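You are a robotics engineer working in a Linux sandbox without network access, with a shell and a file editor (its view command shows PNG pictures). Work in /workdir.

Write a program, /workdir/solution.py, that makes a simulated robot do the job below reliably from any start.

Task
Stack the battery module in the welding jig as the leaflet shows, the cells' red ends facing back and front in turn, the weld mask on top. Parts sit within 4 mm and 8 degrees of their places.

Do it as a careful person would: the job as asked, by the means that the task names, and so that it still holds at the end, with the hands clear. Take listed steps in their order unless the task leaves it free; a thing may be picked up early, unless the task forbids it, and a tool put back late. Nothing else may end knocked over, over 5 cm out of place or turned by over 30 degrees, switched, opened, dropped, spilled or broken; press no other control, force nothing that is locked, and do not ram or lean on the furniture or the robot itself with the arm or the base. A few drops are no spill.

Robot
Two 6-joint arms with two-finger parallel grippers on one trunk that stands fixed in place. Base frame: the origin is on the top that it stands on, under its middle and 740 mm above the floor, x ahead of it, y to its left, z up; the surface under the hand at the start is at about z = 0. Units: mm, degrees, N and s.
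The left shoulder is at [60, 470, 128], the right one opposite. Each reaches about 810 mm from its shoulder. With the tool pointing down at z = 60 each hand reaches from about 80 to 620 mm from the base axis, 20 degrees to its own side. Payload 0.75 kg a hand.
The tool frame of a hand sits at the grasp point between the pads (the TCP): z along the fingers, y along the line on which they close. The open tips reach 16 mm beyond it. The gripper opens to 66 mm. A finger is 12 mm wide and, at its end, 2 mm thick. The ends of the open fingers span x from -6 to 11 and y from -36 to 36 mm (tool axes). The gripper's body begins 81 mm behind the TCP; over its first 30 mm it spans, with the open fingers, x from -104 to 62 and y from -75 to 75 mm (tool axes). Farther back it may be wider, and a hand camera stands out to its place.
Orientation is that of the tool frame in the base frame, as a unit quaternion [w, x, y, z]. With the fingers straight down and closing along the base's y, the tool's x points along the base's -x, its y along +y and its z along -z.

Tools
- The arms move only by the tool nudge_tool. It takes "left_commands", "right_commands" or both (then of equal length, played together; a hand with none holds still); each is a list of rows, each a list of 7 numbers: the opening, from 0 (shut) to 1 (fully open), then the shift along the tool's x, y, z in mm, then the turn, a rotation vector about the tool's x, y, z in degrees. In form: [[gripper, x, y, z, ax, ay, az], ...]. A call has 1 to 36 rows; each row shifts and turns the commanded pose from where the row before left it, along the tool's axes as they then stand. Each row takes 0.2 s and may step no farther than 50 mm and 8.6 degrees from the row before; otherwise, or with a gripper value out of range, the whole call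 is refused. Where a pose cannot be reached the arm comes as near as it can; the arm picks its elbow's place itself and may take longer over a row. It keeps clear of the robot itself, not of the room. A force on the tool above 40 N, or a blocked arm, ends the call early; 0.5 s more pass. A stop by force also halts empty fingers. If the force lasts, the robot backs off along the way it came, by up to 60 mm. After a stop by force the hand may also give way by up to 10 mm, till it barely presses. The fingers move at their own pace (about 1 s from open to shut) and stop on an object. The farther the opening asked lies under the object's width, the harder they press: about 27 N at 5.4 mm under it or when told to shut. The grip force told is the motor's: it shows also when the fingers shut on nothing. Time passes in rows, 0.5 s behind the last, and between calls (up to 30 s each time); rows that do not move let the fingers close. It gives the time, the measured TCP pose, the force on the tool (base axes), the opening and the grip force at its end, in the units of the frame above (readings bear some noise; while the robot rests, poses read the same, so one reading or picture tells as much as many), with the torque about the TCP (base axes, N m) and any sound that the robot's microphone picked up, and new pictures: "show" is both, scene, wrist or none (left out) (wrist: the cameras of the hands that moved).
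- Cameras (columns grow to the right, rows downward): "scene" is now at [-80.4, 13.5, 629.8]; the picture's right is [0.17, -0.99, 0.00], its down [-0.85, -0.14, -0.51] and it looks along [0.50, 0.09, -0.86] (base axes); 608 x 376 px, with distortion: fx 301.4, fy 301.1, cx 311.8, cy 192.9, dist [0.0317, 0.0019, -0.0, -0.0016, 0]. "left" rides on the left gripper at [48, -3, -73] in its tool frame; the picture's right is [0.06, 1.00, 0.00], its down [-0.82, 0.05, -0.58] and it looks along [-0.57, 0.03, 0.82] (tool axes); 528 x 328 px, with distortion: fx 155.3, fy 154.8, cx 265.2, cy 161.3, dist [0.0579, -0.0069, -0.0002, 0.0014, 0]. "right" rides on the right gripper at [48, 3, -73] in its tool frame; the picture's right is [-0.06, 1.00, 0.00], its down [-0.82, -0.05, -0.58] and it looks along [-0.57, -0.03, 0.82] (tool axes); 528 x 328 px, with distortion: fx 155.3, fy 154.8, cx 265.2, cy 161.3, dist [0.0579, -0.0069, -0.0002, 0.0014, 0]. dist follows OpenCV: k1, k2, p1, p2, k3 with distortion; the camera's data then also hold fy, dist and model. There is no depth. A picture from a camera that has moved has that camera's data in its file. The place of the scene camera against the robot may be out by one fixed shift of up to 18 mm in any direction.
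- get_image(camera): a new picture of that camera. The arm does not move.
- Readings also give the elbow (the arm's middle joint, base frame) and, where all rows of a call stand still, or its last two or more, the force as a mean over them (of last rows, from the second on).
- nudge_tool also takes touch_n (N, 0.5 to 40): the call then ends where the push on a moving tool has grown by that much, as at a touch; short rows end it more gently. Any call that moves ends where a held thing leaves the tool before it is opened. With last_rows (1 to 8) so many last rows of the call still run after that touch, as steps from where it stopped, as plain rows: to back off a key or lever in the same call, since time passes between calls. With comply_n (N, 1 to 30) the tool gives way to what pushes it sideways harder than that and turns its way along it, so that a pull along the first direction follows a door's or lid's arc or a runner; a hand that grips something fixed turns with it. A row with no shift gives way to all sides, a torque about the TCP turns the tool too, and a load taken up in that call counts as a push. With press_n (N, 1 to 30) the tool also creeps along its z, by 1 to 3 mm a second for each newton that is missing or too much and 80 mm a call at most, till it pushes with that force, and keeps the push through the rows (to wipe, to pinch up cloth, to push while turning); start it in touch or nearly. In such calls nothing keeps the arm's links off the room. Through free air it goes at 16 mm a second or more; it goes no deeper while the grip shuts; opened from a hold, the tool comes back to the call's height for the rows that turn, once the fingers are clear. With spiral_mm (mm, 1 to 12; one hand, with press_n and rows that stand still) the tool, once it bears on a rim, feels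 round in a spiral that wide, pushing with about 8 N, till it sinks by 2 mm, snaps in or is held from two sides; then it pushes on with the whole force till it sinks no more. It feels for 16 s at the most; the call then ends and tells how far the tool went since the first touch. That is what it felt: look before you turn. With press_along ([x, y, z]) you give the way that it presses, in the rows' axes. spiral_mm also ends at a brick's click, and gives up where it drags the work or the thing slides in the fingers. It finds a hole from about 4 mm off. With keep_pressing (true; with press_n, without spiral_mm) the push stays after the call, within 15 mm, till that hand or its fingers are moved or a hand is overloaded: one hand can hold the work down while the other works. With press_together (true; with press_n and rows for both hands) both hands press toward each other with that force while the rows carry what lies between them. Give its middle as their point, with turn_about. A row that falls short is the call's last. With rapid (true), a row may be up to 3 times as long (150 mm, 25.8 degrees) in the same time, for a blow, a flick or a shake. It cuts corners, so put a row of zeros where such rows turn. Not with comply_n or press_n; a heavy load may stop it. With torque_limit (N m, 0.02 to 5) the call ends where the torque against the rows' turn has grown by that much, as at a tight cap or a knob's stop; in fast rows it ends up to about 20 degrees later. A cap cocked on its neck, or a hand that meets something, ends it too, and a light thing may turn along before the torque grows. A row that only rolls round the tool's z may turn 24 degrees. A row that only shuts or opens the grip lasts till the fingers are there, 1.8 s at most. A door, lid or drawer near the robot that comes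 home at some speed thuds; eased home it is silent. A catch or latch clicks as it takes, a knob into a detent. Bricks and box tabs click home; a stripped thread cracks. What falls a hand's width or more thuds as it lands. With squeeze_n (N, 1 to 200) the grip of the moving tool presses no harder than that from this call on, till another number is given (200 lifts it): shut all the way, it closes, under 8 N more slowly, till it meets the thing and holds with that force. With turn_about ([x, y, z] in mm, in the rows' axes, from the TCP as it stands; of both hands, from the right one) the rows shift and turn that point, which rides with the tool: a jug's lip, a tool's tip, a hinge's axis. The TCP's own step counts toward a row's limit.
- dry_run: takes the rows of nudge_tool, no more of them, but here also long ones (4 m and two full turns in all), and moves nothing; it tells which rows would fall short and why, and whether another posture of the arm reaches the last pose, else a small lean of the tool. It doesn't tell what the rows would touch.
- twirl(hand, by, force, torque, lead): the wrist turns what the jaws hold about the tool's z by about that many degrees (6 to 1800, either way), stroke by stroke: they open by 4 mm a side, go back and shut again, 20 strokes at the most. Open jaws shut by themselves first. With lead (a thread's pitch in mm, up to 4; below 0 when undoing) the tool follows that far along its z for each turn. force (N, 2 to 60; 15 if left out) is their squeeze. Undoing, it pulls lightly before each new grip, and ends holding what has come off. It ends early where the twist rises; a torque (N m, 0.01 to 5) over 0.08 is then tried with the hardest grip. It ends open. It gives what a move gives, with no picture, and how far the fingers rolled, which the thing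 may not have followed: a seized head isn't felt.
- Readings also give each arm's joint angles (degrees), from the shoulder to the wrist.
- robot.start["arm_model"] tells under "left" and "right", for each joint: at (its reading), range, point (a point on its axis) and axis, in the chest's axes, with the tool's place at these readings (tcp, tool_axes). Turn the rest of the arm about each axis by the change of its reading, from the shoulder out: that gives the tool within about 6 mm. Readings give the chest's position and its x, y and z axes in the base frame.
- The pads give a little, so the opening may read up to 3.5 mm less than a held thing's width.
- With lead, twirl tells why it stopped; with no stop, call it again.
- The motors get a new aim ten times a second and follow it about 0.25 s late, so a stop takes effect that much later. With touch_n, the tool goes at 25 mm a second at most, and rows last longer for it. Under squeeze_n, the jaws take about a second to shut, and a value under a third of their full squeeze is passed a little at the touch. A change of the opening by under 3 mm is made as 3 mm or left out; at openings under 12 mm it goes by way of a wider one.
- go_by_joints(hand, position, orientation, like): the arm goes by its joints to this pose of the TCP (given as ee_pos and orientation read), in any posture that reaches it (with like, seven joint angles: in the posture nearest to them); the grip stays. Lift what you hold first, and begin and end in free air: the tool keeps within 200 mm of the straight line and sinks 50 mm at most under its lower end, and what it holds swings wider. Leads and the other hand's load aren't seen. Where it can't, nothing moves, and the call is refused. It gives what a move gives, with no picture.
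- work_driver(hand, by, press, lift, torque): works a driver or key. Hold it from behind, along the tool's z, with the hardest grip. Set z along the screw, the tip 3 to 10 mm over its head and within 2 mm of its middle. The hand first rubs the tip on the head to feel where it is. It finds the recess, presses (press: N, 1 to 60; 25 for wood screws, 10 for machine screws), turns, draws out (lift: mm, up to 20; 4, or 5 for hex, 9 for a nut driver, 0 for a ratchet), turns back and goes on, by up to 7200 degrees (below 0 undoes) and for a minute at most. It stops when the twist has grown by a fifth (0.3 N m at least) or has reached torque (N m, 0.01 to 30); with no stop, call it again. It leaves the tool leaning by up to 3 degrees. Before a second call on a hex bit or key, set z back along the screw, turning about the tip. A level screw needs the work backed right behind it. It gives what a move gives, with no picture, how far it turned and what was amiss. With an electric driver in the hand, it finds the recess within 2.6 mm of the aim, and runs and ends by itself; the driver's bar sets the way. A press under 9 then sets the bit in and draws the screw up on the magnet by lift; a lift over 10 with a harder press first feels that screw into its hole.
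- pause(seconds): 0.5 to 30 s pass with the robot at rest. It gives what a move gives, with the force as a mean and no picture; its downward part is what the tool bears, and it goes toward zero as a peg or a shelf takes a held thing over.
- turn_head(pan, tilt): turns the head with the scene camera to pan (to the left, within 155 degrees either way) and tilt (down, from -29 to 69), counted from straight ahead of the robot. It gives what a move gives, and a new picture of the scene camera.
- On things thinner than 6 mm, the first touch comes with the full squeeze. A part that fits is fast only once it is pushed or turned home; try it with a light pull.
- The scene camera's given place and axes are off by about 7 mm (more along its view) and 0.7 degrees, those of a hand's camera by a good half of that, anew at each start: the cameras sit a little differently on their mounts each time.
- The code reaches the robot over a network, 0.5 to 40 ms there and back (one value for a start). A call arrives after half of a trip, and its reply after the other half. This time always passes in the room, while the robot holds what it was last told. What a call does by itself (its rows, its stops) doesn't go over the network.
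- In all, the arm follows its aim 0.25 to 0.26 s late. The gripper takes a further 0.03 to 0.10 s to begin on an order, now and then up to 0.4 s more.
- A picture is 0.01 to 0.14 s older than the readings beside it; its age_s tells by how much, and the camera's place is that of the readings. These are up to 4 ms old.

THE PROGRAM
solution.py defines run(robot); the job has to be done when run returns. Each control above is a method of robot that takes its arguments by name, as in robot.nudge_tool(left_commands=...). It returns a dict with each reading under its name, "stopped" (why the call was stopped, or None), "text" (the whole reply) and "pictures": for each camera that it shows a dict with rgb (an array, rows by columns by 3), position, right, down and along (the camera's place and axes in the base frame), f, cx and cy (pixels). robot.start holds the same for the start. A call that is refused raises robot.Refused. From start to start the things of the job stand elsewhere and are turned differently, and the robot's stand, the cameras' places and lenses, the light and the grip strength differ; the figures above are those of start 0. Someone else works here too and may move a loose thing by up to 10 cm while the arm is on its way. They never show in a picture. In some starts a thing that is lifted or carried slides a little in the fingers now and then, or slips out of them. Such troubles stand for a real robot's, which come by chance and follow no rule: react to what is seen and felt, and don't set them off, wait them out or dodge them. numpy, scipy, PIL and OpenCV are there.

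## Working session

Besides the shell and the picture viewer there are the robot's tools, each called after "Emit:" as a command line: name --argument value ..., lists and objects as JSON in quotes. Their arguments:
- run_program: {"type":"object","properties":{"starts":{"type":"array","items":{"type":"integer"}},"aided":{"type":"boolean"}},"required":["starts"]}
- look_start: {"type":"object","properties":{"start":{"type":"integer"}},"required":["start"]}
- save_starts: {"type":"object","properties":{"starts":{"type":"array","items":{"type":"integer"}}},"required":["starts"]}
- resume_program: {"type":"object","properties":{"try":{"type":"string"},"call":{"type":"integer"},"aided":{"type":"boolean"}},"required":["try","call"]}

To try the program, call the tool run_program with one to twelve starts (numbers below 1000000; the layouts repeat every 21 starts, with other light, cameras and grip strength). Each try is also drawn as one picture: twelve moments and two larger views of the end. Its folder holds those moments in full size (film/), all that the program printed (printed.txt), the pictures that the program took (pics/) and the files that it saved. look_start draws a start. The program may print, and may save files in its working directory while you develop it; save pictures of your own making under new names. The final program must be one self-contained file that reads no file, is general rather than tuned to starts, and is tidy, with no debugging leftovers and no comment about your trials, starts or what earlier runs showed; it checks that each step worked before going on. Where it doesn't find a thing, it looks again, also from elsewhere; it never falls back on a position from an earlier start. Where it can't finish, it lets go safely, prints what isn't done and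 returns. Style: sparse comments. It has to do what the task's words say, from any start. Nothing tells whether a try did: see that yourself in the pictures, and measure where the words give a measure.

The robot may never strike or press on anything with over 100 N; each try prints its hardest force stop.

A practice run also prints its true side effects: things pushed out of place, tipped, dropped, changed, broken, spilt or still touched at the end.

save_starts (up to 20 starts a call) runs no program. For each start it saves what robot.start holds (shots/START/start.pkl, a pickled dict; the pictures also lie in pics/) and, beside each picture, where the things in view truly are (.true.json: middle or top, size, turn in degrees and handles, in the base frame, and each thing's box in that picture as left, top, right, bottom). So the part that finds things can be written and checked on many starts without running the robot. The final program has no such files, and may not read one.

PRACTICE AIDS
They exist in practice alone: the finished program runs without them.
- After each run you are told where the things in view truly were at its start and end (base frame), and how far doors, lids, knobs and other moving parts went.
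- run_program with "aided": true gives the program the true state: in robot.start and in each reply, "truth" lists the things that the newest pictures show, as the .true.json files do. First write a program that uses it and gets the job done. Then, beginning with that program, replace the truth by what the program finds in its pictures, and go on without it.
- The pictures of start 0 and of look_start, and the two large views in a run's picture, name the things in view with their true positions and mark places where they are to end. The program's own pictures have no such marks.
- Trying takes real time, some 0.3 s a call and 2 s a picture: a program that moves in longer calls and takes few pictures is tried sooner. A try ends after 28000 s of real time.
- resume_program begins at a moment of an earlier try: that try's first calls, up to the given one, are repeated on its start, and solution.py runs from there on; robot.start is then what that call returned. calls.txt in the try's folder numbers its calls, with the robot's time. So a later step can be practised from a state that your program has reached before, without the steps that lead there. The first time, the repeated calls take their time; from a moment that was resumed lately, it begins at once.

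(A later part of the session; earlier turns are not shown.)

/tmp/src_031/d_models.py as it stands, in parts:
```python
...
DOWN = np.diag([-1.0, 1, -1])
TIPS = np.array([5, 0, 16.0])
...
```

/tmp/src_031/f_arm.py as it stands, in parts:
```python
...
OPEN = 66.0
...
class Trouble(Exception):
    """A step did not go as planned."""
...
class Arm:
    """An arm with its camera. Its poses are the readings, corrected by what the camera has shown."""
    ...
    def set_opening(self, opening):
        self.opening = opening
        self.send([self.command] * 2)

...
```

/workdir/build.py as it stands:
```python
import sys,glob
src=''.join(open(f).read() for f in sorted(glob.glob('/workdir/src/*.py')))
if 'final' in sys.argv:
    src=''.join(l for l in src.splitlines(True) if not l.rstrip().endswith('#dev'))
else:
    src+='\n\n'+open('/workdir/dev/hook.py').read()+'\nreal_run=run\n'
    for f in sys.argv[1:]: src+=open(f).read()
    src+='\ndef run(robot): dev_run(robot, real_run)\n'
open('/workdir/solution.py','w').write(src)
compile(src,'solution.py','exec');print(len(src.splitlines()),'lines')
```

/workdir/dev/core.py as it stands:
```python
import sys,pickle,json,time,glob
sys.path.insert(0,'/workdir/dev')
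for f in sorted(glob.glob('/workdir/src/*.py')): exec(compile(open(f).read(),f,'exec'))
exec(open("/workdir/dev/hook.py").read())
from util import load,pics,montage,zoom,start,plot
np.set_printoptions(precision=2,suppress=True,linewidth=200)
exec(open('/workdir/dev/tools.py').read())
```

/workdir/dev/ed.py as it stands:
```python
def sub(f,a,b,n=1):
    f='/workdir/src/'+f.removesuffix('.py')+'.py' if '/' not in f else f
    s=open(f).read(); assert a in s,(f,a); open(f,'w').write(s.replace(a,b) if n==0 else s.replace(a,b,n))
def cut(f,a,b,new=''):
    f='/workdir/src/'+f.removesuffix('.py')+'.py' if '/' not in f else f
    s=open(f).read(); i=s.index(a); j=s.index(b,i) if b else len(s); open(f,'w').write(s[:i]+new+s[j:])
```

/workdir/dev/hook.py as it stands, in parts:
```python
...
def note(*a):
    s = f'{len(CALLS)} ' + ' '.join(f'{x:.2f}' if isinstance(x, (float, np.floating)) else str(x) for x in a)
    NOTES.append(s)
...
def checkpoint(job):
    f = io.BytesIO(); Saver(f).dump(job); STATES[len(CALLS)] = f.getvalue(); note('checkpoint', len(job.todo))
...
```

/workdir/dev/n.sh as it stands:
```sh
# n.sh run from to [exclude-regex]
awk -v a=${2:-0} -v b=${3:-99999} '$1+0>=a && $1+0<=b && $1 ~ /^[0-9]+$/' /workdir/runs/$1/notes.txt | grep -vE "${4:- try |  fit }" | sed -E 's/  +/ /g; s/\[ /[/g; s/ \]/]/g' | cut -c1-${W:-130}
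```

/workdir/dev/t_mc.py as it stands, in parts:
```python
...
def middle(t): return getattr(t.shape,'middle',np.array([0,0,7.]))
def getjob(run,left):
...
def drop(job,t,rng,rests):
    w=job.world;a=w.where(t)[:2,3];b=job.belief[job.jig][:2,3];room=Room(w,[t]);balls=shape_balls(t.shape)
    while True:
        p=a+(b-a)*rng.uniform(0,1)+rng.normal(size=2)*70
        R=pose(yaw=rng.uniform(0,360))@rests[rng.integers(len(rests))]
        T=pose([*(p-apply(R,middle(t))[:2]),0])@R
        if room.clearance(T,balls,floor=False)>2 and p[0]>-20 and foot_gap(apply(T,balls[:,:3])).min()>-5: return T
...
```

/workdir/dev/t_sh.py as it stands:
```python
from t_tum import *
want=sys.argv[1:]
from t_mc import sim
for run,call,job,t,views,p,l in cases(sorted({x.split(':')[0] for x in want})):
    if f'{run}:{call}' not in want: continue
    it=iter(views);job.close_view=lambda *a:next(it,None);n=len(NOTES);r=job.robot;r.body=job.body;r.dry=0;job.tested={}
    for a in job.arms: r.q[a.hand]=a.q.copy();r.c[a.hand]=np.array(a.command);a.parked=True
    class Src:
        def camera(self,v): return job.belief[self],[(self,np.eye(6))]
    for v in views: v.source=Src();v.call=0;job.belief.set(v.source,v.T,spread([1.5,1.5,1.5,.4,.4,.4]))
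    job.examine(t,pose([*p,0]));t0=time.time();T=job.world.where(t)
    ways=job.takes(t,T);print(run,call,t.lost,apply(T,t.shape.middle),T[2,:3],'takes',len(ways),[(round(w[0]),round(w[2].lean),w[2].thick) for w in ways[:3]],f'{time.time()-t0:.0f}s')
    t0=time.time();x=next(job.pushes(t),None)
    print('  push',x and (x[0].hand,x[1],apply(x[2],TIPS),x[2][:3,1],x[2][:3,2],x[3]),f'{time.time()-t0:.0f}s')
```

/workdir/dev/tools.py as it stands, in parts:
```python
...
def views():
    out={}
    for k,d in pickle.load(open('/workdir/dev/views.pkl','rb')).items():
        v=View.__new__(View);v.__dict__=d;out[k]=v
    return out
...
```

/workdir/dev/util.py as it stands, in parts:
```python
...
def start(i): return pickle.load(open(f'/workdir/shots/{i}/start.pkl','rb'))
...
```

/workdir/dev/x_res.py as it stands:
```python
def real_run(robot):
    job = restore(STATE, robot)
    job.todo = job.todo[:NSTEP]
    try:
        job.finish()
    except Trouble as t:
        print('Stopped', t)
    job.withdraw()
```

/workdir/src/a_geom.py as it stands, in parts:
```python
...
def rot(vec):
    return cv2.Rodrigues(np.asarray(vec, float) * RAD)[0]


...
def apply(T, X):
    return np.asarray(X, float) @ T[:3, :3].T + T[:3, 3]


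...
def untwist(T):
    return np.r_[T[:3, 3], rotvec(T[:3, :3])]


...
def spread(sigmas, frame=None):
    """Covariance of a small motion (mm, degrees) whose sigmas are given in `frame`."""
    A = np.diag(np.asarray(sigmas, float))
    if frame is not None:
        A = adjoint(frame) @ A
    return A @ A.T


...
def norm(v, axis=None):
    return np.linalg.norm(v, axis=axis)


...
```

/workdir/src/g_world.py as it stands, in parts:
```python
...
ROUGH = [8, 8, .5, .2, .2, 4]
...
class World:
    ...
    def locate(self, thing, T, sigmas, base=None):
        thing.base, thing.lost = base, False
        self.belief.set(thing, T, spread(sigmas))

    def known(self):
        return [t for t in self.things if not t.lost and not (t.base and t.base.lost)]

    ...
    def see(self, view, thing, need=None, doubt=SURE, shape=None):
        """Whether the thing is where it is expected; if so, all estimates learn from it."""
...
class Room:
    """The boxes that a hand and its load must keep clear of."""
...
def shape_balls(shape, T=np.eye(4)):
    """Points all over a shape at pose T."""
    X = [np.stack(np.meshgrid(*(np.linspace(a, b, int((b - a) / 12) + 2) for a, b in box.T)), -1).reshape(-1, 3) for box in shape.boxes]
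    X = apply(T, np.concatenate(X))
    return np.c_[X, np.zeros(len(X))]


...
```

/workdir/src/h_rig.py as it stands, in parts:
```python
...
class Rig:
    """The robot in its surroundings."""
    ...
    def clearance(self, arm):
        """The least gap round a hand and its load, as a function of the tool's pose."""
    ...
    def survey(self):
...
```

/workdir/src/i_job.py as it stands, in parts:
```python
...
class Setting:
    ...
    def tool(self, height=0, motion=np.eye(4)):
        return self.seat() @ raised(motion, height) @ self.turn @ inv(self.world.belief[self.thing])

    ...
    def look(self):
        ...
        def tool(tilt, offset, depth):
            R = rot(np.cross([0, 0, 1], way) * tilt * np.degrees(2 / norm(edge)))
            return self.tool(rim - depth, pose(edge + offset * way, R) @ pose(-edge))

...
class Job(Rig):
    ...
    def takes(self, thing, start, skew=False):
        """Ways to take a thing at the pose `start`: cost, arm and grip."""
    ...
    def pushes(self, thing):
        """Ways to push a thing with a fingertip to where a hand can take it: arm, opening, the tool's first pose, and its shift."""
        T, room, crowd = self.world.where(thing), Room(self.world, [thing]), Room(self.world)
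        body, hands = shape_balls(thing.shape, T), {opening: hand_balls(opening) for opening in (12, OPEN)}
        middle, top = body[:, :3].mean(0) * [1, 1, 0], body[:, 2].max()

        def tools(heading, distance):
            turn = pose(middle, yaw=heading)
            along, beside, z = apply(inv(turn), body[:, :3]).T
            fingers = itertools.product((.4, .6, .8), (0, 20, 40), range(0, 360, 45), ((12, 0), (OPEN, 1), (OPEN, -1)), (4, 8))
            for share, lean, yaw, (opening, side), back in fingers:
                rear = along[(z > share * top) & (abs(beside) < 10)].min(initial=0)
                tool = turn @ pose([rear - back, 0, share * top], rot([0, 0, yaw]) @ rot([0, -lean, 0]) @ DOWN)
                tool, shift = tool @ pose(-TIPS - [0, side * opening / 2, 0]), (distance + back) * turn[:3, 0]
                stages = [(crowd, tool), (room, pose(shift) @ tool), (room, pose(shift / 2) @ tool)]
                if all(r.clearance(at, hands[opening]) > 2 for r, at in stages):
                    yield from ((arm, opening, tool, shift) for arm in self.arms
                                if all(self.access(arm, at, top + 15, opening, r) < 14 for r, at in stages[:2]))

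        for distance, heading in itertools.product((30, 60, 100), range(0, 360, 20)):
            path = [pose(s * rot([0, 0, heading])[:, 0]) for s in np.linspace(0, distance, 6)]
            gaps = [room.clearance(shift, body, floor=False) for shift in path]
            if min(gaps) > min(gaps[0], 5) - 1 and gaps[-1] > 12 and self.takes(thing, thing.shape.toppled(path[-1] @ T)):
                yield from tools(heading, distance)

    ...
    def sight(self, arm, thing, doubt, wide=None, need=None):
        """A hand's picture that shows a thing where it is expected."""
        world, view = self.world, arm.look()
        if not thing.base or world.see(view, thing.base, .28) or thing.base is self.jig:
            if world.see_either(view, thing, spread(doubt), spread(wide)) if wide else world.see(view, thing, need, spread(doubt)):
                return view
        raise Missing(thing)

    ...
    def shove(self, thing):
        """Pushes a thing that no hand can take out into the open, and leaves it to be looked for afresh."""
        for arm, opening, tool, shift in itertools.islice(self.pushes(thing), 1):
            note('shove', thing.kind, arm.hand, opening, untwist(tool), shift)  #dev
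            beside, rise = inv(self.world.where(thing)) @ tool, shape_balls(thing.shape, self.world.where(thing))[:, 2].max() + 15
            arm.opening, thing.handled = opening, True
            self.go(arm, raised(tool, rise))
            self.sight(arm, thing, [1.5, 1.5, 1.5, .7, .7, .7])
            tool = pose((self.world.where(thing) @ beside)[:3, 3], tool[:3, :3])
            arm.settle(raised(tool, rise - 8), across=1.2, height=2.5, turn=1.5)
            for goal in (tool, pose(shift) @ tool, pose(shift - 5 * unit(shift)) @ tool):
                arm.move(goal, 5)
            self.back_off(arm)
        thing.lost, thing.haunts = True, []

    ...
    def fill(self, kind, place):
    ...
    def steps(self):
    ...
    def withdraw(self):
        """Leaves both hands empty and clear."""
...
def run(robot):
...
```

```bash
cd /workdir; cat > /tmp/e1.py <<'E'
import sys;sys.path.insert(0,'/workdir/dev')
from ed import *
sub('i_job','''            fingers = itertools.product((.4, .6, .8), (0, 20, 40), range(0, 360, 45), ((12, 0), (OPEN, 1), (OPEN, -1)), (4, 8))
            for share, lean, yaw, (opening, side), back in fingers:''','''            slants = [(roll, -lean, 0) for lean in (0, 20, 40) for roll in (0, 22, -22)]
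            fingers = itertools.product((.4, .6, .8), slants, range(0, 360, 45), ((12, 0), (OPEN, 1), (OPEN, -1)), (4, 8))
            for share, slant, yaw, (opening, side), back in fingers:''')
sub('i_job','rot([0, 0, yaw]) @ rot([0, -lean, 0]) @ DOWN)\n                tool, shift','rot([0, 0, yaw]) @ rot(slant) @ DOWN)\n                tool, shift')
sub('i_job','(30, 60, 100), range(0, 360, 20)','(30, 60, 100, 150, 210), range(0, 360, 15)')
E
python /tmp/e1.py; cd dev; python t_sh.py 031_start59:972; cat > t_mc2.py <<'E'
from t_mc import *
kind=sys.argv[1];n=int(sys.argv[2]);seed=int(sys.argv[3]);only=[int(x) for x in sys.argv[4:]]
runs=['028_start%d'%i for i in(43,49,69,72,54,68,60,61,57)];bad=ok=0
for i in only or range(n):
    rng=np.random.default_rng(seed*1000+i);run=runs[i%len(runs)]
    job=getjob(run,int(rng.integers(*{'cell':(10,16),'link':(4,9)}[kind])));w=job.world
    t=next((t for t in w.known() if t.kind==kind and not t.done),None)
    if not t: continue
    for _ in range(100):
        T=drop(job,t,rng,t.shape.rests[kind=='cell':])
        if Room(w,[t]).clearance(T,shape_balls(t.shape),floor=False)<12: break
    w.locate(t,T,ROUGH);t.handled=True
    if job.takes(t,T): continue
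    t0=time.time();x=next(job.pushes(t),None);bad+=1;ok+=bool(x)
    print(i,run[9:],apply(T,middle(t)).round(),T[:3,2].round(1),x and (x[0].hand,x[1],apply(x[2],TIPS).round(),x[2][:3,2].round(1),x[3].round()),f'{time.time()-t0:.0f}s',flush=True)
print(ok,bad)
E
(timeout 500 python t_mc2.py cell 50 1 > /tmp/a.txt & timeout 500 python t_mc2.py link 50 1 > /tmp/b.txt; wait); cat /tmp/a.txt /tmp/b.txt | sed 's/array//g; s/  */ /g'
```

```text
031_start59 972 False [180.64 -11.23  28.48] [-0.64  0.77 -0.  ] takes 0 [] 1s
  push ('left', 66.0, array([157.3 , -50.17,  34.38]), array([-0.71,  0.71,  0.  ]), array([ 0.24,  0.24, -0.94]), array([  0., 218.,   0.])) 25s
1 49 [349. 185. 14.] [-0.2 -1. 0. ] ('left', 66.0, ([306., 165., 33.]), ([-0.6, 0.3, -0.7]), ([27., 27., 0.])) 4s
28 49 [363. 243. 14.] [1. 0.1 0. ] None 10s
42 60 [ 28. -83. 28.] [1. 0.2 0. ] ('right', 66.0, ([ 60., -88., 33.]), ([ 0.3, 0.4, -0.9]), ([-24., -24., 0.])) 5s
2 3
3 72 [ 44. -63. 8.] [ 0. 0. -1.] None 45s
4 54 [328. -37. 9.] [ 0.3 0.5 -0.8] ('right', 66.0, ([341., -30., 12.]), ([-0.3, 0.6, -0.8]), ([33., 19., 0.])) 1s
11 69 [169. -47. 9.] [-0.1 -0.6 -0.8] ('left', 66.0, ([173., -80., 23.]), ([ 0.3, -0.1, -0.9]), ([-33., 9., 0.])) 3s
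20 69 [ 460. -237. 9.] [-0.2 0.5 -0.8] ('right', 66.0, ([ 461., -218., 12.]), ([ 0., 0., -1.]), ([ 0., 34., 0.])) 0s
21 72 [221. 153. 9.] [-0.1 -0.6 -0.8] ('left', 66.0, ([232., 132., 17.]), ([-0.5, -0.5, -0.8]), ([34., 0., 0.])) 1s
29 69 [149. -60. 7.] [0. 0. 1.] ('right', 66.0, ([128., -45., 9.]), ([ 0.1, 0.3, -0.9]), ([-29., -17., 0.])) 3s
43 61 [ 180. -127. 9.] [ 0.3 0.5 -0.8] ('right', 12, ([ 186., -140., 17.]), ([ 0.3, 0.2, -0.9]), ([-19., 33., 0.])) 1s
47 69 [74. 5. 9.] [ 0.4 0.4 -0.8] None 49s
48 72 [218. -11. 9.] [-0.2 0.5 -0.8] ('right', 66.0, ([227., 11., 17.]), ([-0.5, 0.5, -0.8]), ([34., 0., 0.])) 1s
7 9
```

```bash
cd /workdir; cat dev/mkres.py; grep checkpoint runs/031_start59/notes.txt | tr '\n' ' '; python dev/mkres.py 031_start59 743 1
```

```text
import sys,pickle,subprocess
run,call,n=sys.argv[1],int(sys.argv[2]),int(sys.argv[3])
L=pickle.load(open(f'/workdir/runs/{run}/log.pkl','rb'))
open('/tmp/x_state.py','w').write(f'STATE={L["states"][call]!r}\nNSTEP={n}\n')
print(subprocess.run(['python','build.py','/tmp/x_state.py','dev/x_res.py',*sys.argv[4:]],cwd='/workdir',capture_output=True,text=True).stdout)
58 checkpoint 20 101 checkpoint 19 132 checkpoint 18 189 checkpoint 17 233 checkpoint 16 274 checkpoint 15 318 checkpoint 14 358 checkpoint 13 662 checkpoint 12 705 checkpoint 11 743 checkpoint 10 2312 lines
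```

Emit:
resume_program --try "031_start59" --call 743

```text
start 59: the program ran to its end; ended at 1805 s after 959 calls; force stops 0; side effects: none; picture: runs/032_start59/film.png
truly, at the start (base frame, mm): small battery cell middle [309.0, 358.0, 65.0], turned -87.0 degrees; small battery cell middle [312.0, 296.0, 65.0], turned -87.0 degrees; small battery cell middle [315.0, 235.0, 65.0], turned -87.0 degrees; small battery cell middle [413.0, 364.0, 65.0], turned -87.0 degrees; small battery cell middle [416.0, 302.0, 65.0], turned -87.0 degrees; small battery cell middle [419.0, 240.0, 65.0], turned -87.0 degrees; insulating plate middle [383.0, -237.0, 57.0], turned -88.0 degrees; insulating plate middle [384.0, -273.0, 57.0], turned -88.0 degrees; insulating plate middle [385.0, -309.0, 57.0], turned -88.0 degrees; insulating plate middle [386.0, -345.0, 57.0], turned -88.0 degrees; insulating plate middle [388.0, -381.0, 57.0], turned -88.0 degrees; link carrier middle [89.0, -268.0, 7.0], turned -46.0 degrees; cell link middle [460.0, -472.0, 8.0], turned 109.0 degrees; cell link middle [267.0, -440.0, 8.0], turned 129.0 degrees; cell link middle [358.0, -111.0, 8.0], turned -173.0 degrees; cell link middle [434.0, -92.0, 8.0], turned -137.0 degrees
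truly, at the end (base frame, mm): small battery cell middle [248.0, 51.0, 72.0], turned -90.0 degrees; small battery cell middle [248.0, -15.0, 72.0], turned -90.0 degrees; small battery cell middle [248.0, -110.0, 72.0], turned 90.0 degrees; small battery cell middle [248.0, -77.0, 72.0], turned -90.0 degrees; small battery cell middle [248.0, 19.0, 72.0], turned 90.0 degrees; small battery cell middle [248.0, -46.0, 72.0], turned 90.0 degrees; insulating plate middle [248.0, -95.0, 63.0], turned -90.0 degrees; insulating plate middle [247.0, -62.0, 63.0], turned -90.0 degrees; insulating plate middle [248.0, -30.0, 63.0], turned -90.0 degrees; insulating plate middle [249.0, 2.0, 63.0], turned -90.0 degrees; insulating plate middle [248.0, 35.0, 63.0], turned 90.0 degrees; link carrier middle [89.0, -268.0, 7.0], turned -46.0 degrees; cell link middle [460.0, -472.0, 8.0], turned 109.0 degrees; cell link middle [267.0, -440.0, 8.0], turned 129.0 degrees; cell link middle [358.0, -111.0, 8.0], turned -173.0 degrees; cell link middle [434.0, -92.0, 8.0], turned -137.0 degrees
calls 959 wall 1033 cpu 238
```

```bash
cd /workdir; W=150 bash dev/n.sh 032_start59 0 2000 'try|sink|grip miss|width|depth|peck|tipped|slid| fit |entry|seat' | tail -40
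```

```text
0 checkpoint 1
39 carry cell right [297.7 -645.4 28.3 0.9 89.8 0.3] lean 30.00 27.60 0.00 True
43 TROUBLE the cell is not where it should be
50 leads
52 leads cell 0.90 [170.1 42.8]
59 tumble 0.78 [21.8 18. 28.3] False [179.9 -12.1 29.] [-0.6 0.8 -0.]
363 shove cell right 66.00 [168.1 35.1 37.3 83.4 144.4 28.1] [-39.9 -148.8 0.]
377 TROUBLE the cell is not where it should be
396 leads cell 0.40 [193.2 -19.5]
405 tumble 0.79 [28.3 22.1 17.8] False [180. -11.6 30.2] [-0.6 0.8 -0.]
470 shove cell right 66.00 [168.1 35.5 38. 83.4 144.4 28.1] [-39.9 -148.8 0.]
483 TROUBLE the cell is not where it should be
501 leads cell 0.42 [207.2 -115.7]
509 tumble 0.82 [20.3 23.1 18.5] False [180. -11.4 33.3] [-0.6 0.8 0.]
609 shove cell left 66.00 [156.2 -51.7 42.4 -61.7 148.9 10.9] [0. 218. 0.]
622 TROUBLE no hand can bring the cell to its place
626 leads cell 0.87 [172.6 117.1]
634 tumble 0.84 [41.6 33.5 60.7] False [168.3 203.2 14.] [0. 1. -0.]
775 carry cell left [174.3 149.2 14.2 5.6 -123.8 -123.2] lean 75.00 56 0.00 True
785 put cell False [380. -40. 13.8 0. 127.3 127.3]
795 placed cell [0. 0. 0. 0. 0. 0.]
798 leads cell 0.89 [376.9 -43.4]
807 tumble 0.74 [46.8 52. 67.] False [381.8 12.9 13.5] [-0. -1. -0.]
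808 carry cell left [381.5 -41.4 13.6 -90. 0.4 -0.1] lean 30.00 56 0.00 True
819 put cell False [120. 0. 0. 0. 0. 0.]
838 placed cell [0. 0. 0. 0. 0. 0.]
844 leads cell 0.54 [196.4 15.8]
852 tumble 0.72 [65.2 49.8 58.3] False [122.6 1.2 54.] [0. -0. 1.]
889 carry cell right [122.4 1.3 -0.3 -0.3 0.2 -179.8] lean 0.00 56 0.00 False
902 put cell True [0. -80.8 12. 0. 0. 180.]
956 placed cell [-0.1 -0.1 1.3 -0.1 -0. -0.1]
```

View /workdir/runs/032_start59/film.png

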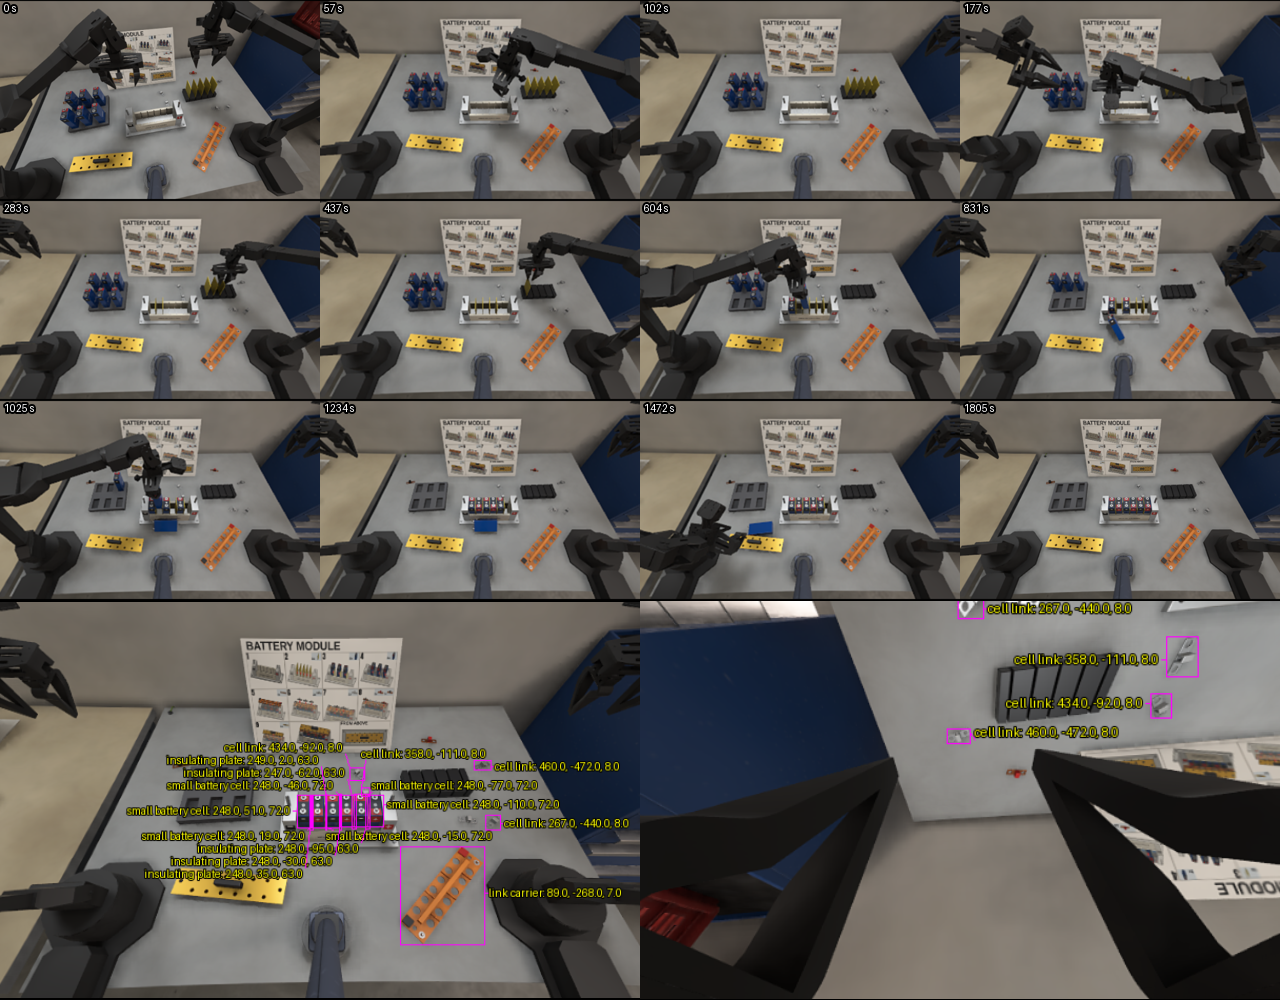

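```bash
cd /workdir; W=150 bash dev/n.sh 032_start59 364 377 'try'; W=150 bash dev/n.sh 032_start59 471 483 'try'; cat > /tmp/e1.py <<'E'
import sys;sys.path.insert(0,'/workdir/dev')
from ed import *
sub('i_job','''            self.sight(arm, thing, [1.5, 1.5, 1.5, .7, .7, .7])
''','''            self.world.see(arm.look(), thing, doubt=spread([1.5, 1.5, 1.5, .7, .7, .7]))
''')
E
python /tmp/e1.py
```

```text
377 fit 6 cell 0.35 148 [0.4 -0.7 1.3 -1.3 -0.6 -0.3] chi 1.41
377 TROUBLE the cell is not where it should be
483 fit 10 cell 0.34 155 [1.6 -1.4 0.2 -0.5 -0.3 0.1] chi 1.29
483 TROUBLE the cell is not where it should be
```

```bash
cd /workdir; for f in runs/0{1[5-9],2,3}*/notes.txt; do awk -v f=$(basename $(dirname $f)) '/ carry /{k=$3" "$4; c=$1; put=""} / put /{put="put+"$1} /DROP/{d=1} /TROUBLE.*(slipped out|left the tool)/{ if(!d) print f, $1, k, "carry@"c, put, ($0~/left the tool/?"LEFT":"width")}' $f; done; ls -d runs/0{1[5-9],2,3}* | wc -l; cat runs/0{1[5-9],2,3}*/notes.txt | awk '/ carry /{n[$3]++} END{for(k in n) print k,n[k]}'
```

```text
015_start24 441 cell left carry@431  LEFT
017_start26 584 carrier right carry@573  LEFT
023_start31 554 cell right carry@511  LEFT
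023_start33 1432 black link carry@1371  LEFT
027_start31 703 carrier right carry@673 put+684 LEFT
027_start49 673 carrier right carry@652 put+661 LEFT
027_start50 635 carrier right carry@627  LEFT
028_start31 475 cell left carry@447 put+458 LEFT
028_start57 1027 mask left carry@1017  LEFT
031_start59 439 cell left carry@397 put+411 LEFT
031_start75 545 cell left carry@533  width
031_start75 560 cell left carry@549  width
79
mask 60
cell 416
red 65
plate 391
link 315
carrier 79
black 68
```

```bash
cd /workdir; cat dev/x_res.py; cat build.py; cat > dev/x_inj.py <<'E'
INJ = {}
_go, _follow = Rig.go, Arm.follow
def go(self, arm, T):
    k = arm.held and arm.held.kind
    if k and INJ['want'].get(len(self.todo)) and norm(arm.tool()[:2, 3] - T[:2, 3]) > 60:
        INJ['want'][len(self.todo)] = False; INJ['arm'] = arm
    try: return _go(self, arm, T)
    finally: INJ['arm'] = None
def follow(self, path):
    if INJ.get('arm') is not self: return _follow(self, path)
    INJ['arm'] = None
    _follow(self, path[:max(1, int(len(path) * INJ['rng'].uniform(0, 1)))])
    note('DROP', self.held.kind, untwist(self.tool() @ self.belief[self.held]))
    self.set_opening(min(66, self.width + 8)); self.set_opening(0)
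    raise Trouble('dropped')
Rig.go, Arm.follow = go, follow

def real_run(robot):
    job = Job(robot); job.survey(); job.todo = job.steps()
    rng = INJ['rng'] = np.random.default_rng(int(robot.start['left_ee_pos'][0] * 10) + int(robot.start['right_ee_pos'][1] * 10) % 1000)
    INJ['want'] = {int(k): True for k in (*rng.choice(range(10, 16), 2, replace=False), 9, *rng.choice(range(2, 9), 2, replace=False), 1)}
    fails = []
    while job.todo:
        checkpoint(job)
        try: job.fill(*job.todo[0])
        except Trouble as e:
            note('FAILED', job.todo[0][0], e); fails.append(job.todo[0][0]); job.withdraw()
            if job.todo[0][0] in ('plate', 'carrier'): break
        job.todo.pop(0)
    print('failed', fails)
    job.withdraw()
E
python build.py dev/x_inj.py
```

```text
def real_run(robot):
    job = restore(STATE, robot)
    job.todo = job.todo[:NSTEP]
    try:
        job.finish()
    except Trouble as t:
        print('Stopped', t)
    job.withdraw()
import sys,glob
src=''.join(open(f).read() for f in sorted(glob.glob('/workdir/src/*.py')))
if 'final' in sys.argv:
    src=''.join(l for l in src.splitlines(True) if not l.rstrip().endswith('#dev'))
else:
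    src+='\n\n'+open('/workdir/dev/hook.py').read()+'\nreal_run=run\n'
    for f in sys.argv[1:]: src+=open(f).read()
    src+='\ndef run(robot): dev_run(robot, real_run)\n'
open('/workdir/solution.py','w').write(src)
compile(src,'solution.py','exec');print(len(src.splitlines()),'lines')
2333 lines
```

Emit:
run_program --starts '[76,77,78,79,80,81,82,84]'

```text
start 76: the program ran to its end; ended at 2710 s after 1646 calls; force stops 0; side effects: none; picture: runs/033_start76/film.png
truly, at the start (base frame, mm): small battery cell middle [332.0, 412.0, 65.0], turned -92.0 degrees; small battery cell middle [329.0, 351.0, 65.0], turned -92.0 degrees; small battery cell middle [327.0, 289.0, 65.0], turned -92.0 degrees; small battery cell middle [435.0, 408.0, 65.0], turned -92.0 degrees; small battery cell middle [433.0, 346.0, 65.0], turned -92.0 degrees; small battery cell middle [431.0, 285.0, 65.0], turned -92.0 degrees; insulating plate middle [291.0, -166.0, 57.0], turned -72.0 degrees; insulating plate middle [302.0, -200.0, 57.0], turned -72.0 degrees; insulating plate middle [314.0, -234.0, 57.0], turned -72.0 degrees; insulating plate middle [325.0, -269.0, 57.0], turned -72.0 degrees; insulating plate middle [336.0, -303.0, 57.0], turned -72.0 degrees; link carrier middle [66.0, -233.0, 7.0], turned 76.0 degrees; cell link middle [392.0, 172.0, 8.0], turned 90.0 degrees; cell link middle [434.0, -344.0, 8.0], turned -155.0 degrees; cell link middle [430.0, 115.0, 8.0], turned 20.0 degrees; cell link middle [354.0, -42.0, 8.0], turned 31.0 degrees
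truly, at the end (base frame, mm): small battery cell middle [249.0, 150.0, 72.0], turned -90.0 degrees; small battery cell middle [249.0, 86.0, 72.0], turned -90.0 degrees; small battery cell middle [248.0, 22.0, 72.0], turned -90.0 degrees; small battery cell middle [249.0, -11.0, 72.0], turned 90.0 degrees; small battery cell middle [248.0, 118.0, 72.0], turned 91.0 degrees; small battery cell middle [248.0, 54.0, 72.0], turned 90.0 degrees; insulating plate middle [249.0, 70.0, 63.0], turned -90.0 degrees; insulating plate middle [249.0, 102.0, 63.0], turned -90.0 degrees; insulating plate middle [248.0, 134.0, 63.0], turned -90.0 degrees; link carrier middle [248.0, 70.0, 127.0], turned -90.0 degrees; cell link middle [230.0, 103.0, 132.0], turned -90.0 degrees; cell link middle [230.0, 38.0, 132.0], turned 92.0 degrees; cell link middle [267.0, 134.0, 132.0], turned -90.0 degrees; cell link middle [267.0, 6.0, 132.0], turned -90.0 degrees; cell link middle [267.0, 70.0, 132.0], turned -91.0 degrees; black end lug middle [101.0, 171.0, 8.0], turned -106.0 degrees
failed ['black link', 'red link', 'mask']
calls 1646 wall 3966 cpu 370

start 77: the program ran to its end; ended at 3954 s after 2339 calls; force stops 0; side effects: none; picture: runs/033_start77/film.png
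truly, at the start (base frame, mm): small battery cell middle [290.0, 382.0, 65.0], turned -92.0 degrees; small battery cell middle [288.0, 320.0, 65.0], turned -92.0 degrees; small battery cell middle [286.0, 258.0, 65.0], turned -92.0 degrees; small battery cell middle [394.0, 379.0, 65.0], turned -92.0 degrees; small battery cell middle [392.0, 317.0, 65.0], turned -92.0 degrees; small battery cell middle [390.0, 255.0, 65.0], turned -92.0 degrees; insulating plate middle [407.0, -261.0, 57.0], turned -97.0 degrees; insulating plate middle [403.0, -297.0, 57.0], turned -97.0 degrees; insulating plate middle [398.0, -333.0, 57.0], turned -97.0 degrees; insulating plate middle [393.0, -368.0, 57.0], turned -97.0 degrees; insulating plate middle [389.0, -404.0, 57.0], turned -97.0 degrees; link carrier middle [230.0, -324.0, 7.0], turned -91.0 degrees; cell link middle [56.0, -179.0, 8.0], turned -104.0 degrees; cell link middle [305.0, -259.0, 8.0], turned -81.0 degrees; cell link middle [382.0, -22.0, 8.0], turned 81.0 degrees; cell link middle [86.0, -309.0, 8.0], turned -119.0 degrees
truly, at the end (base frame, mm): small battery cell middle [248.0, 51.0, 72.0], turned -90.0 degrees; small battery cell middle [248.0, -14.0, 72.0], turned -90.0 degrees; small battery cell middle [248.0, -111.0, 72.0], turned 90.0 degrees; small battery cell middle [248.0, -79.0, 72.0], turned -90.0 degrees; small battery cell middle [249.0, 18.0, 72.0], turned 90.0 degrees; small battery cell middle [247.0, -45.0, 72.0], turned 90.0 degrees; insulating plate middle [249.0, -95.0, 63.0], turned 90.0 degrees; insulating plate middle [248.0, -62.0, 63.0], turned 90.0 degrees; insulating plate middle [248.0, -30.0, 63.0], turned 90.0 degrees; insulating plate middle [249.0, 2.0, 63.0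], turned 90.0 degrees; insulating plate middle [248.0, 34.0, 63.0], turned -90.0 degrees; link carrier middle [249.0, -31.0, 127.0], turned -90.0 degrees; cell link middle [265.0, 34.0, 132.0], turned -89.0 degrees; cell link middle [266.0, -95.0, 132.0], turned -90.0 degrees; cell link middle [372.0, -92.0, 8.0], turned -158.0 degrees; cell link middle [267.0, -29.0, 132.0], turned -90.0 degrees
failed ['link', 'mask']
calls 2339 wall 4850 cpu 393

start 78: the program ran to its end; ended at 3545 s after 2089 calls; force stops 0; side effects: none; picture: runs/033_start78/film.png
truly, at the start (base frame, mm): small battery cell middle [326.0, 315.0, 65.0], turned -93.0 degrees; small battery cell middle [322.0, 253.0, 65.0], turned -93.0 degrees; small battery cell middle [319.0, 191.0, 65.0], turned -93.0 degrees; small battery cell middle [430.0, 309.0, 65.0], turned -93.0 degrees; small battery cell middle [426.0, 247.0, 65.0], turned -93.0 degrees; small battery cell middle [423.0, 185.0, 65.0], turned -93.0 degrees; insulating plate middle [403.0, -237.0, 57.0], turned -90.0 degrees; insulating plate middle [403.0, -273.0, 57.0], turned -90.0 degrees; insulating plate middle [403.0, -309.0, 57.0], turned -90.0 degrees; insulating plate middle [403.0, -345.0, 57.0], turned -90.0 degrees; insulating plate middle [403.0, -381.0, 57.0], turned -90.0 degrees; link carrier middle [234.0, -326.0, 7.0], turned -78.0 degrees; cell link middle [10.0, -171.0, 8.0], turned -97.0 degrees; cell link middle [489.0, -284.0, 8.0], turned 118.0 degrees; cell link middle [366.0, -45.0, 8.0], turned -103.0 degrees; cell link middle [368.0, -151.0, 8.0], turned -80.0 degrees
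truly, at the end (base frame, mm): small battery cell middle [249.0, -15.0, 72.0], turned -90.0 degrees; small battery cell middle [248.0, 51.0, 72.0], turned -90.0 degrees; small battery cell middle [248.0, -78.0, 72.0], turned -90.0 degrees; small battery cell middle [248.0, 19.0, 72.0], turned 90.0 degrees; small battery cell middle [248.0, -46.0, 72.0], turned 90.0 degrees; small battery cell middle [248.0, -110.0, 72.0], turned 90.0 degrees; insulating plate middle [248.0, -94.0, 63.0], turned 90.0 degrees; insulating plate middle [249.0, -62.0, 63.0], turned 90.0 degrees; insulating plate middle [248.0, -30.0, 63.0], turned 90.0 degrees; insulating plate middle [249.0, 2.0, 63.0], turned 90.0 degrees; insulating plate middle [249.0, 35.0, 63.0], turned 90.0 degrees; link carrier middle [248.0, -30.0, 127.0], turned -90.0 degrees; cell link middle [267.0, -30.0, 132.0], turned 90.0 degrees; cell link middle [230.0, -62.0, 132.0], turned -90.0 degrees; cell link middle [231.0, 2.0, 132.0], turned 91.0 degrees; cell link middle [266.0, -94.0, 132.0], turned 90.0 degrees
failed ['mask']
calls 2089 wall 4424 cpu 318

start 79: the program ran to its end; ended at 2428 s after 1764 calls; force stops 0; side effects: none; picture: runs/033_start79/film.png
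truly, at the start (base frame, mm): small battery cell middle [321.0, 390.0, 65.0], turned -94.0 degrees; small battery cell middle [317.0, 328.0, 65.0], turned -94.0 degrees; small battery cell middle [313.0, 267.0, 65.0], turned -94.0 degrees; small battery cell middle [425.0, 383.0, 65.0], turned -94.0 degrees; small battery cell middle [421.0, 322.0, 65.0], turned -94.0 degrees; small battery cell middle [417.0, 260.0, 65.0], turned -94.0 degrees; insulating plate middle [405.0, -209.0, 57.0], turned -84.0 degrees; insulating plate middle [409.0, -245.0, 57.0], turned -84.0 degrees; insulating plate middle [413.0, -281.0, 57.0], turned -84.0 degrees; insulating plate middle [417.0, -317.0, 57.0], turned -84.0 degrees; insulating plate middle [421.0, -352.0, 57.0], turned -84.0 degrees; link carrier middle [257.0, -304.0, 7.0], turned -102.0 degrees; cell link middle [354.0, 22.0, 8.0], turned -164.0 degrees; cell link middle [355.0, -24.0, 8.0], turned 176.0 degrees; cell link middle [345.0, 131.0, 8.0], turned 34.0 degrees; cell link middle [162.0, -236.0, 8.0], turned -103.0 degrees
truly, at the end (base frame, mm): small battery cell middle [248.0, 101.0, 72.0], turned -90.0 degrees; small battery cell middle [248.0, 36.0, 72.0], turned -90.0 degrees; small battery cell middle [248.0, -29.0, 72.0], turned -90.0 degrees; small battery cell middle [248.0, -60.0, 72.0], turned 90.0 degrees; small battery cell middle [248.0, 69.0, 72.0], turned 90.0 degrees; small battery cell middle [248.0, 3.0, 72.0], turned 90.0 degrees; insulating plate middle [248.0, 20.0, 63.0], turned -90.0 degrees; insulating plate middle [248.0, 52.0, 63.0], turned 90.0 degrees; insulating plate middle [248.0, 85.0, 63.0], turned -90.0 degrees; link carrier middle [248.0, 21.0, 127.0], turned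 -90.0 degrees; cell link middle [230.0, -12.0, 132.0], turned 90.0 degrees; cell link middle [229.0, 52.0, 132.0], turned -90.0 degrees; cell link middle [267.0, 85.0, 132.0], turned -90.0 degrees; cell link middle [266.0, 20.0, 132.0], turned 91.0 degrees; cell link middle [265.0, -44.0, 132.0], turned 91.0 degrees; black end lug middle [230.0, 116.0, 132.0], turned -90.0 degrees
failed ['mask']
calls 1764 wall 3707 cpu 369

start 80: the program ran to its end; ended at 596 s after 302 calls; force stops 0; side effects: none; picture: runs/033_start80/film.png
truly, at the start (base frame, mm): small battery cell middle [309.0, 358.0, 65.0], turned -87.0 degrees; small battery cell middle [312.0, 296.0, 65.0], turned -87.0 degrees; small battery cell middle [316.0, 234.0, 65.0], turned -87.0 degrees; small battery cell middle [413.0, 363.0, 65.0], turned -87.0 degrees; small battery cell middle [416.0, 302.0, 65.0], turned -87.0 degrees; small battery cell middle [419.0, 240.0, 65.0], turned -87.0 degrees; insulating plate middle [383.0, -237.0, 57.0], turned -88.0 degrees; insulating plate middle [384.0, -273.0, 57.0], turned -88.0 degrees; insulating plate middle [385.0, -309.0, 57.0], turned -88.0 degrees; insulating plate middle [386.0, -345.0, 57.0], turned -88.0 degrees; insulating plate middle [387.0, -381.0, 57.0], turned -88.0 degrees; link carrier middle [89.0, -268.0, 7.0], turned -46.0 degrees; cell link middle [460.0, -472.0, 8.0], turned 109.0 degrees; cell link middle [267.0, -440.0, 8.0], turned 129.0 degrees; cell link middle [358.0, -111.0, 8.0], turned -173.0 degrees; cell link middle [434.0, -92.0, 8.0], turned -137.0 degrees
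truly, at the end (base frame, mm): small battery cell middle [309.0, 358.0, 65.0], turned -87.0 degrees; small battery cell middle [312.0, 296.0, 65.0], turned -87.0 degrees; small battery cell middle [316.0, 234.0, 65.0], turned -87.0 degrees; small battery cell middle [413.0, 363.0, 65.0], turned -87.0 degrees; small battery cell middle [416.0, 302.0, 65.0], turned -87.0 degrees; small battery cell middle [419.0, 240.0, 65.0], turned -87.0 degrees; insulating plate middle [384.0, -218.0, 57.0], turned -89.0 degrees; insulating plate middle [388.0, -236.0, 74.0], turned -89.0 degrees; insulating plate middle [248.0, -30.0, 63.0], turned -90.0 degrees; insulating plate middle [248.0, 2.0, 63.0], turned -90.0 degrees; insulating plate middle [248.0, 34.0, 63.0], turned 90.0 degrees; link carrier middle [89.0, -268.0, 7.0], turned -46.0 degrees; cell link middle [460.0, -472.0, 8.0], turned 109.0 degrees; cell link middle [267.0, -440.0, 8.0], turned 129.0 degrees; cell link middle [358.0, -111.0, 8.0], turned -173.0 degrees; cell link middle [434.0, -92.0, 8.0], turned -137.0 degrees
failed ['plate']
calls 302 wall 738 cpu 49

start 81: the program ran to its end; ended at 2776 s after 1379 calls; force stops 0; side effects: none; picture: runs/033_start81/film.png
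truly, at the start (base frame, mm): small battery cell middle [220.0, 327.0, 65.0], turned -83.0 degrees; small battery cell middle [228.0, 265.0, 65.0], turned -83.0 degrees; small battery cell middle [235.0, 204.0, 65.0], turned -83.0 degrees; small battery cell middle [324.0, 339.0, 65.0], turned -83.0 degrees; small battery cell middle [331.0, 278.0, 65.0], turned -83.0 degrees; small battery cell middle [339.0, 216.0, 65.0], turned -83.0 degrees; insulating plate middle [320.0, -244.0, 57.0], turned -92.0 degrees; insulating plate middle [319.0, -280.0, 57.0], turned -92.0 degrees; insulating plate middle [318.0, -316.0, 57.0], turned -92.0 degrees; insulating plate middle [317.0, -352.0, 57.0], turned -92.0 degrees; insulating plate middle [316.0, -388.0, 57.0], turned -92.0 degrees; link carrier middle [10.0, -259.0, 7.0], turned 83.0 degrees; cell link middle [104.0, -285.0, 8.0], turned 119.0 degrees; cell link middle [404.0, -408.0, 8.0], turned 173.0 degrees; cell link middle [341.0, -116.0, 8.0], turned -42.0 degrees; cell link middle [448.0, -327.0, 8.0], turned -1.0 degrees
truly, at the end (base frame, mm): small battery cell middle [148.0, -78.0, 72.0], turned -90.0 degrees; small battery cell middle [148.0, 51.0, 72.0], turned -90.0 degrees; small battery cell middle [148.0, -110.0, 72.0], turned 90.0 degrees; small battery cell middle [148.0, -14.0, 72.0], turned -90.0 degrees; small battery cell middle [148.0, 17.0, 72.0], turned 90.0 degrees; small battery cell middle [148.0, -47.0, 72.0], turned 90.0 degrees; insulating plate middle [148.0, -95.0, 63.0], turned -90.0 degrees; insulating plate middle [148.0, -62.0, 63.0], turned -90.0 degrees; insulating plate middle [149.0, -30.0, 63.0], turned -90.0 degrees; insulating plate middle [148.0, 2.0, 63.0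], turned -90.0 degrees; insulating plate middle [148.0, 34.0, 63.0], turned -90.0 degrees; link carrier middle [-162.0, -165.0, 7.0], turned -24.0 degrees; cell link middle [104.0, -285.0, 8.0], turned 119.0 degrees; cell link middle [404.0, -408.0, 8.0], turned 173.0 degrees; cell link middle [341.0, -116.0, 8.0], turned -42.0 degrees; cell link middle [448.0, -327.0, 8.0], turned -1.0 degrees
failed ['carrier']
calls 1379 wall 3641 cpu 362

start 82: the program ran to its end; ended at 3901 s after 1922 calls; force stops 17, the hardest at 54 N; side effects: none; picture: runs/033_start82/film.png
truly, at the start (base frame, mm): small battery cell middle [345.0, 320.0, 65.0], turned -98.0 degrees; small battery cell middle [335.0, 258.0, 65.0], turned -98.0 degrees; small battery cell middle [326.0, 197.0, 65.0], turned -98.0 degrees; small battery cell middle [447.0, 304.0, 65.0], turned -98.0 degrees; small battery cell middle [438.0, 243.0, 65.0], turned -98.0 degrees; small battery cell middle [429.0, 182.0, 65.0], turned -98.0 degrees; insulating plate middle [327.0, -211.0, 57.0], turned -82.0 degrees; insulating plate middle [332.0, -246.0, 57.0], turned -82.0 degrees; insulating plate middle [336.0, -282.0, 57.0], turned -82.0 degrees; insulating plate middle [341.0, -318.0, 57.0], turned -82.0 degrees; insulating plate middle [346.0, -353.0, 57.0], turned -82.0 degrees; link carrier middle [219.0, -345.0, 7.0], turned -92.0 degrees; cell link middle [371.0, -546.0, 8.0], turned 75.0 degrees; cell link middle [431.0, 16.0, 8.0], turned 123.0 degrees; cell link middle [380.0, -25.0, 8.0], turned 112.0 degrees; cell link middle [386.0, -89.0, 8.0], turned 17.0 degrees
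truly, at the end (base frame, mm): small battery cell middle [248.0, 50.0, 72.0], turned -90.0 degrees; small battery cell middle [248.0, -13.0, 72.0], turned -90.0 degrees; small battery cell middle [248.0, -78.0, 72.0], turned -90.0 degrees; small battery cell middle [120.0, 47.0, 60.0], turned 0.0 degrees; small battery cell middle [248.0, 18.0, 72.0], turned 90.0 degrees; small battery cell middle [122.0, 4.0, 60.0], turned 90.0 degrees; insulating plate middle [249.0, -95.0, 63.0], turned -90.0 degrees; insulating plate middle [248.0, -62.0, 63.0], turned -90.0 degrees; insulating plate middle [248.0, -30.0, 63.0], turned -90.0 degrees; insulating plate middle [248.0, 2.0, 63.0], turned -90.0 degrees; insulating plate middle [247.0, 35.0, 63.0], turned 90.0 degrees; link carrier middle [357.0, -123.0, 26.0], turned -88.0 degrees; cell link middle [371.0, -546.0, 8.0], turned 75.0 degrees; cell link middle [431.0, 16.0, 8.0], turned 123.0 degrees; cell link middle [383.0, -25.0, 8.0], turned 112.0 degrees; cell link middle [401.0, -102.0, 8.0], turned 8.0 degrees
failed ['cell', 'cell', 'carrier']
calls 1922 wall 4746 cpu 384

start 84: the program ran to its end; ended at 2547 s after 2590 calls; force stops 0; side effects: none; picture: runs/033_start84/film.png
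truly, at the start (base frame, mm): small battery cell middle [363.0, 453.0, 65.0], turned -88.0 degrees; small battery cell middle [366.0, 391.0, 65.0], turned -88.0 degrees; small battery cell middle [368.0, 329.0, 65.0], turned -88.0 degrees; small battery cell middle [467.0, 457.0, 65.0], turned -88.0 degrees; small battery cell middle [469.0, 395.0, 65.0], turned -88.0 degrees; small battery cell middle [472.0, 333.0, 65.0], turned -88.0 degrees; insulating plate middle [412.0, -143.0, 57.0], turned -92.0 degrees; insulating plate middle [411.0, -179.0, 57.0], turned -92.0 degrees; insulating plate middle [410.0, -215.0, 57.0], turned -92.0 degrees; insulating plate middle [408.0, -251.0, 57.0], turned -92.0 degrees; insulating plate middle [407.0, -287.0, 57.0], turned -92.0 degrees; link carrier middle [169.0, -305.0, 7.0], turned -166.0 degrees; cell link middle [319.0, 43.0, 8.0], turned 73.0 degrees; cell link middle [434.0, 14.0, 8.0], turned -130.0 degrees; cell link middle [259.0, -181.0, 8.0], turned 126.0 degrees; cell link middle [417.0, -82.0, 8.0], turned 140.0 degrees
truly, at the end (base frame, mm): small battery cell middle [248.0, 54.0, 72.0], turned 91.0 degrees; small battery cell middle [248.0, 151.0, 72.0], turned -90.0 degrees; small battery cell middle [248.0, -10.0, 72.0], turned 90.0 degrees; small battery cell middle [248.0, 86.0, 72.0], turned -90.0 degrees; small battery cell middle [248.0, 22.0, 72.0], turned -91.0 degrees; small battery cell middle [248.0, 119.0, 72.0], turned 90.0 degrees; insulating plate middle [249.0, 6.0, 63.0], turned -90.0 degrees; insulating plate middle [248.0, 38.0, 63.0], turned 90.0 degrees; insulating plate middle [248.0, 70.0, 63.0], turned -89.0 degrees; insulating plate middle [248.0, 103.0, 63.0],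 turned -90.0 degrees; insulating plate middle [248.0, 135.0, 63.0], turned -90.0 degrees; link carrier middle [217.0, -156.0, 15.0], turned -144.0 degrees; cell link middle [319.0, 43.0, 8.0], turned 73.0 degrees; cell link middle [434.0, 14.0, 8.0], turned -130.0 degrees; cell link middle [259.0, -182.0, 8.0], turned 130.0 degrees; cell link middle [417.0, -82.0, 8.0], turned 140.0 degrees
failed ['carrier']
calls 2590 wall 3570 cpu 376
```

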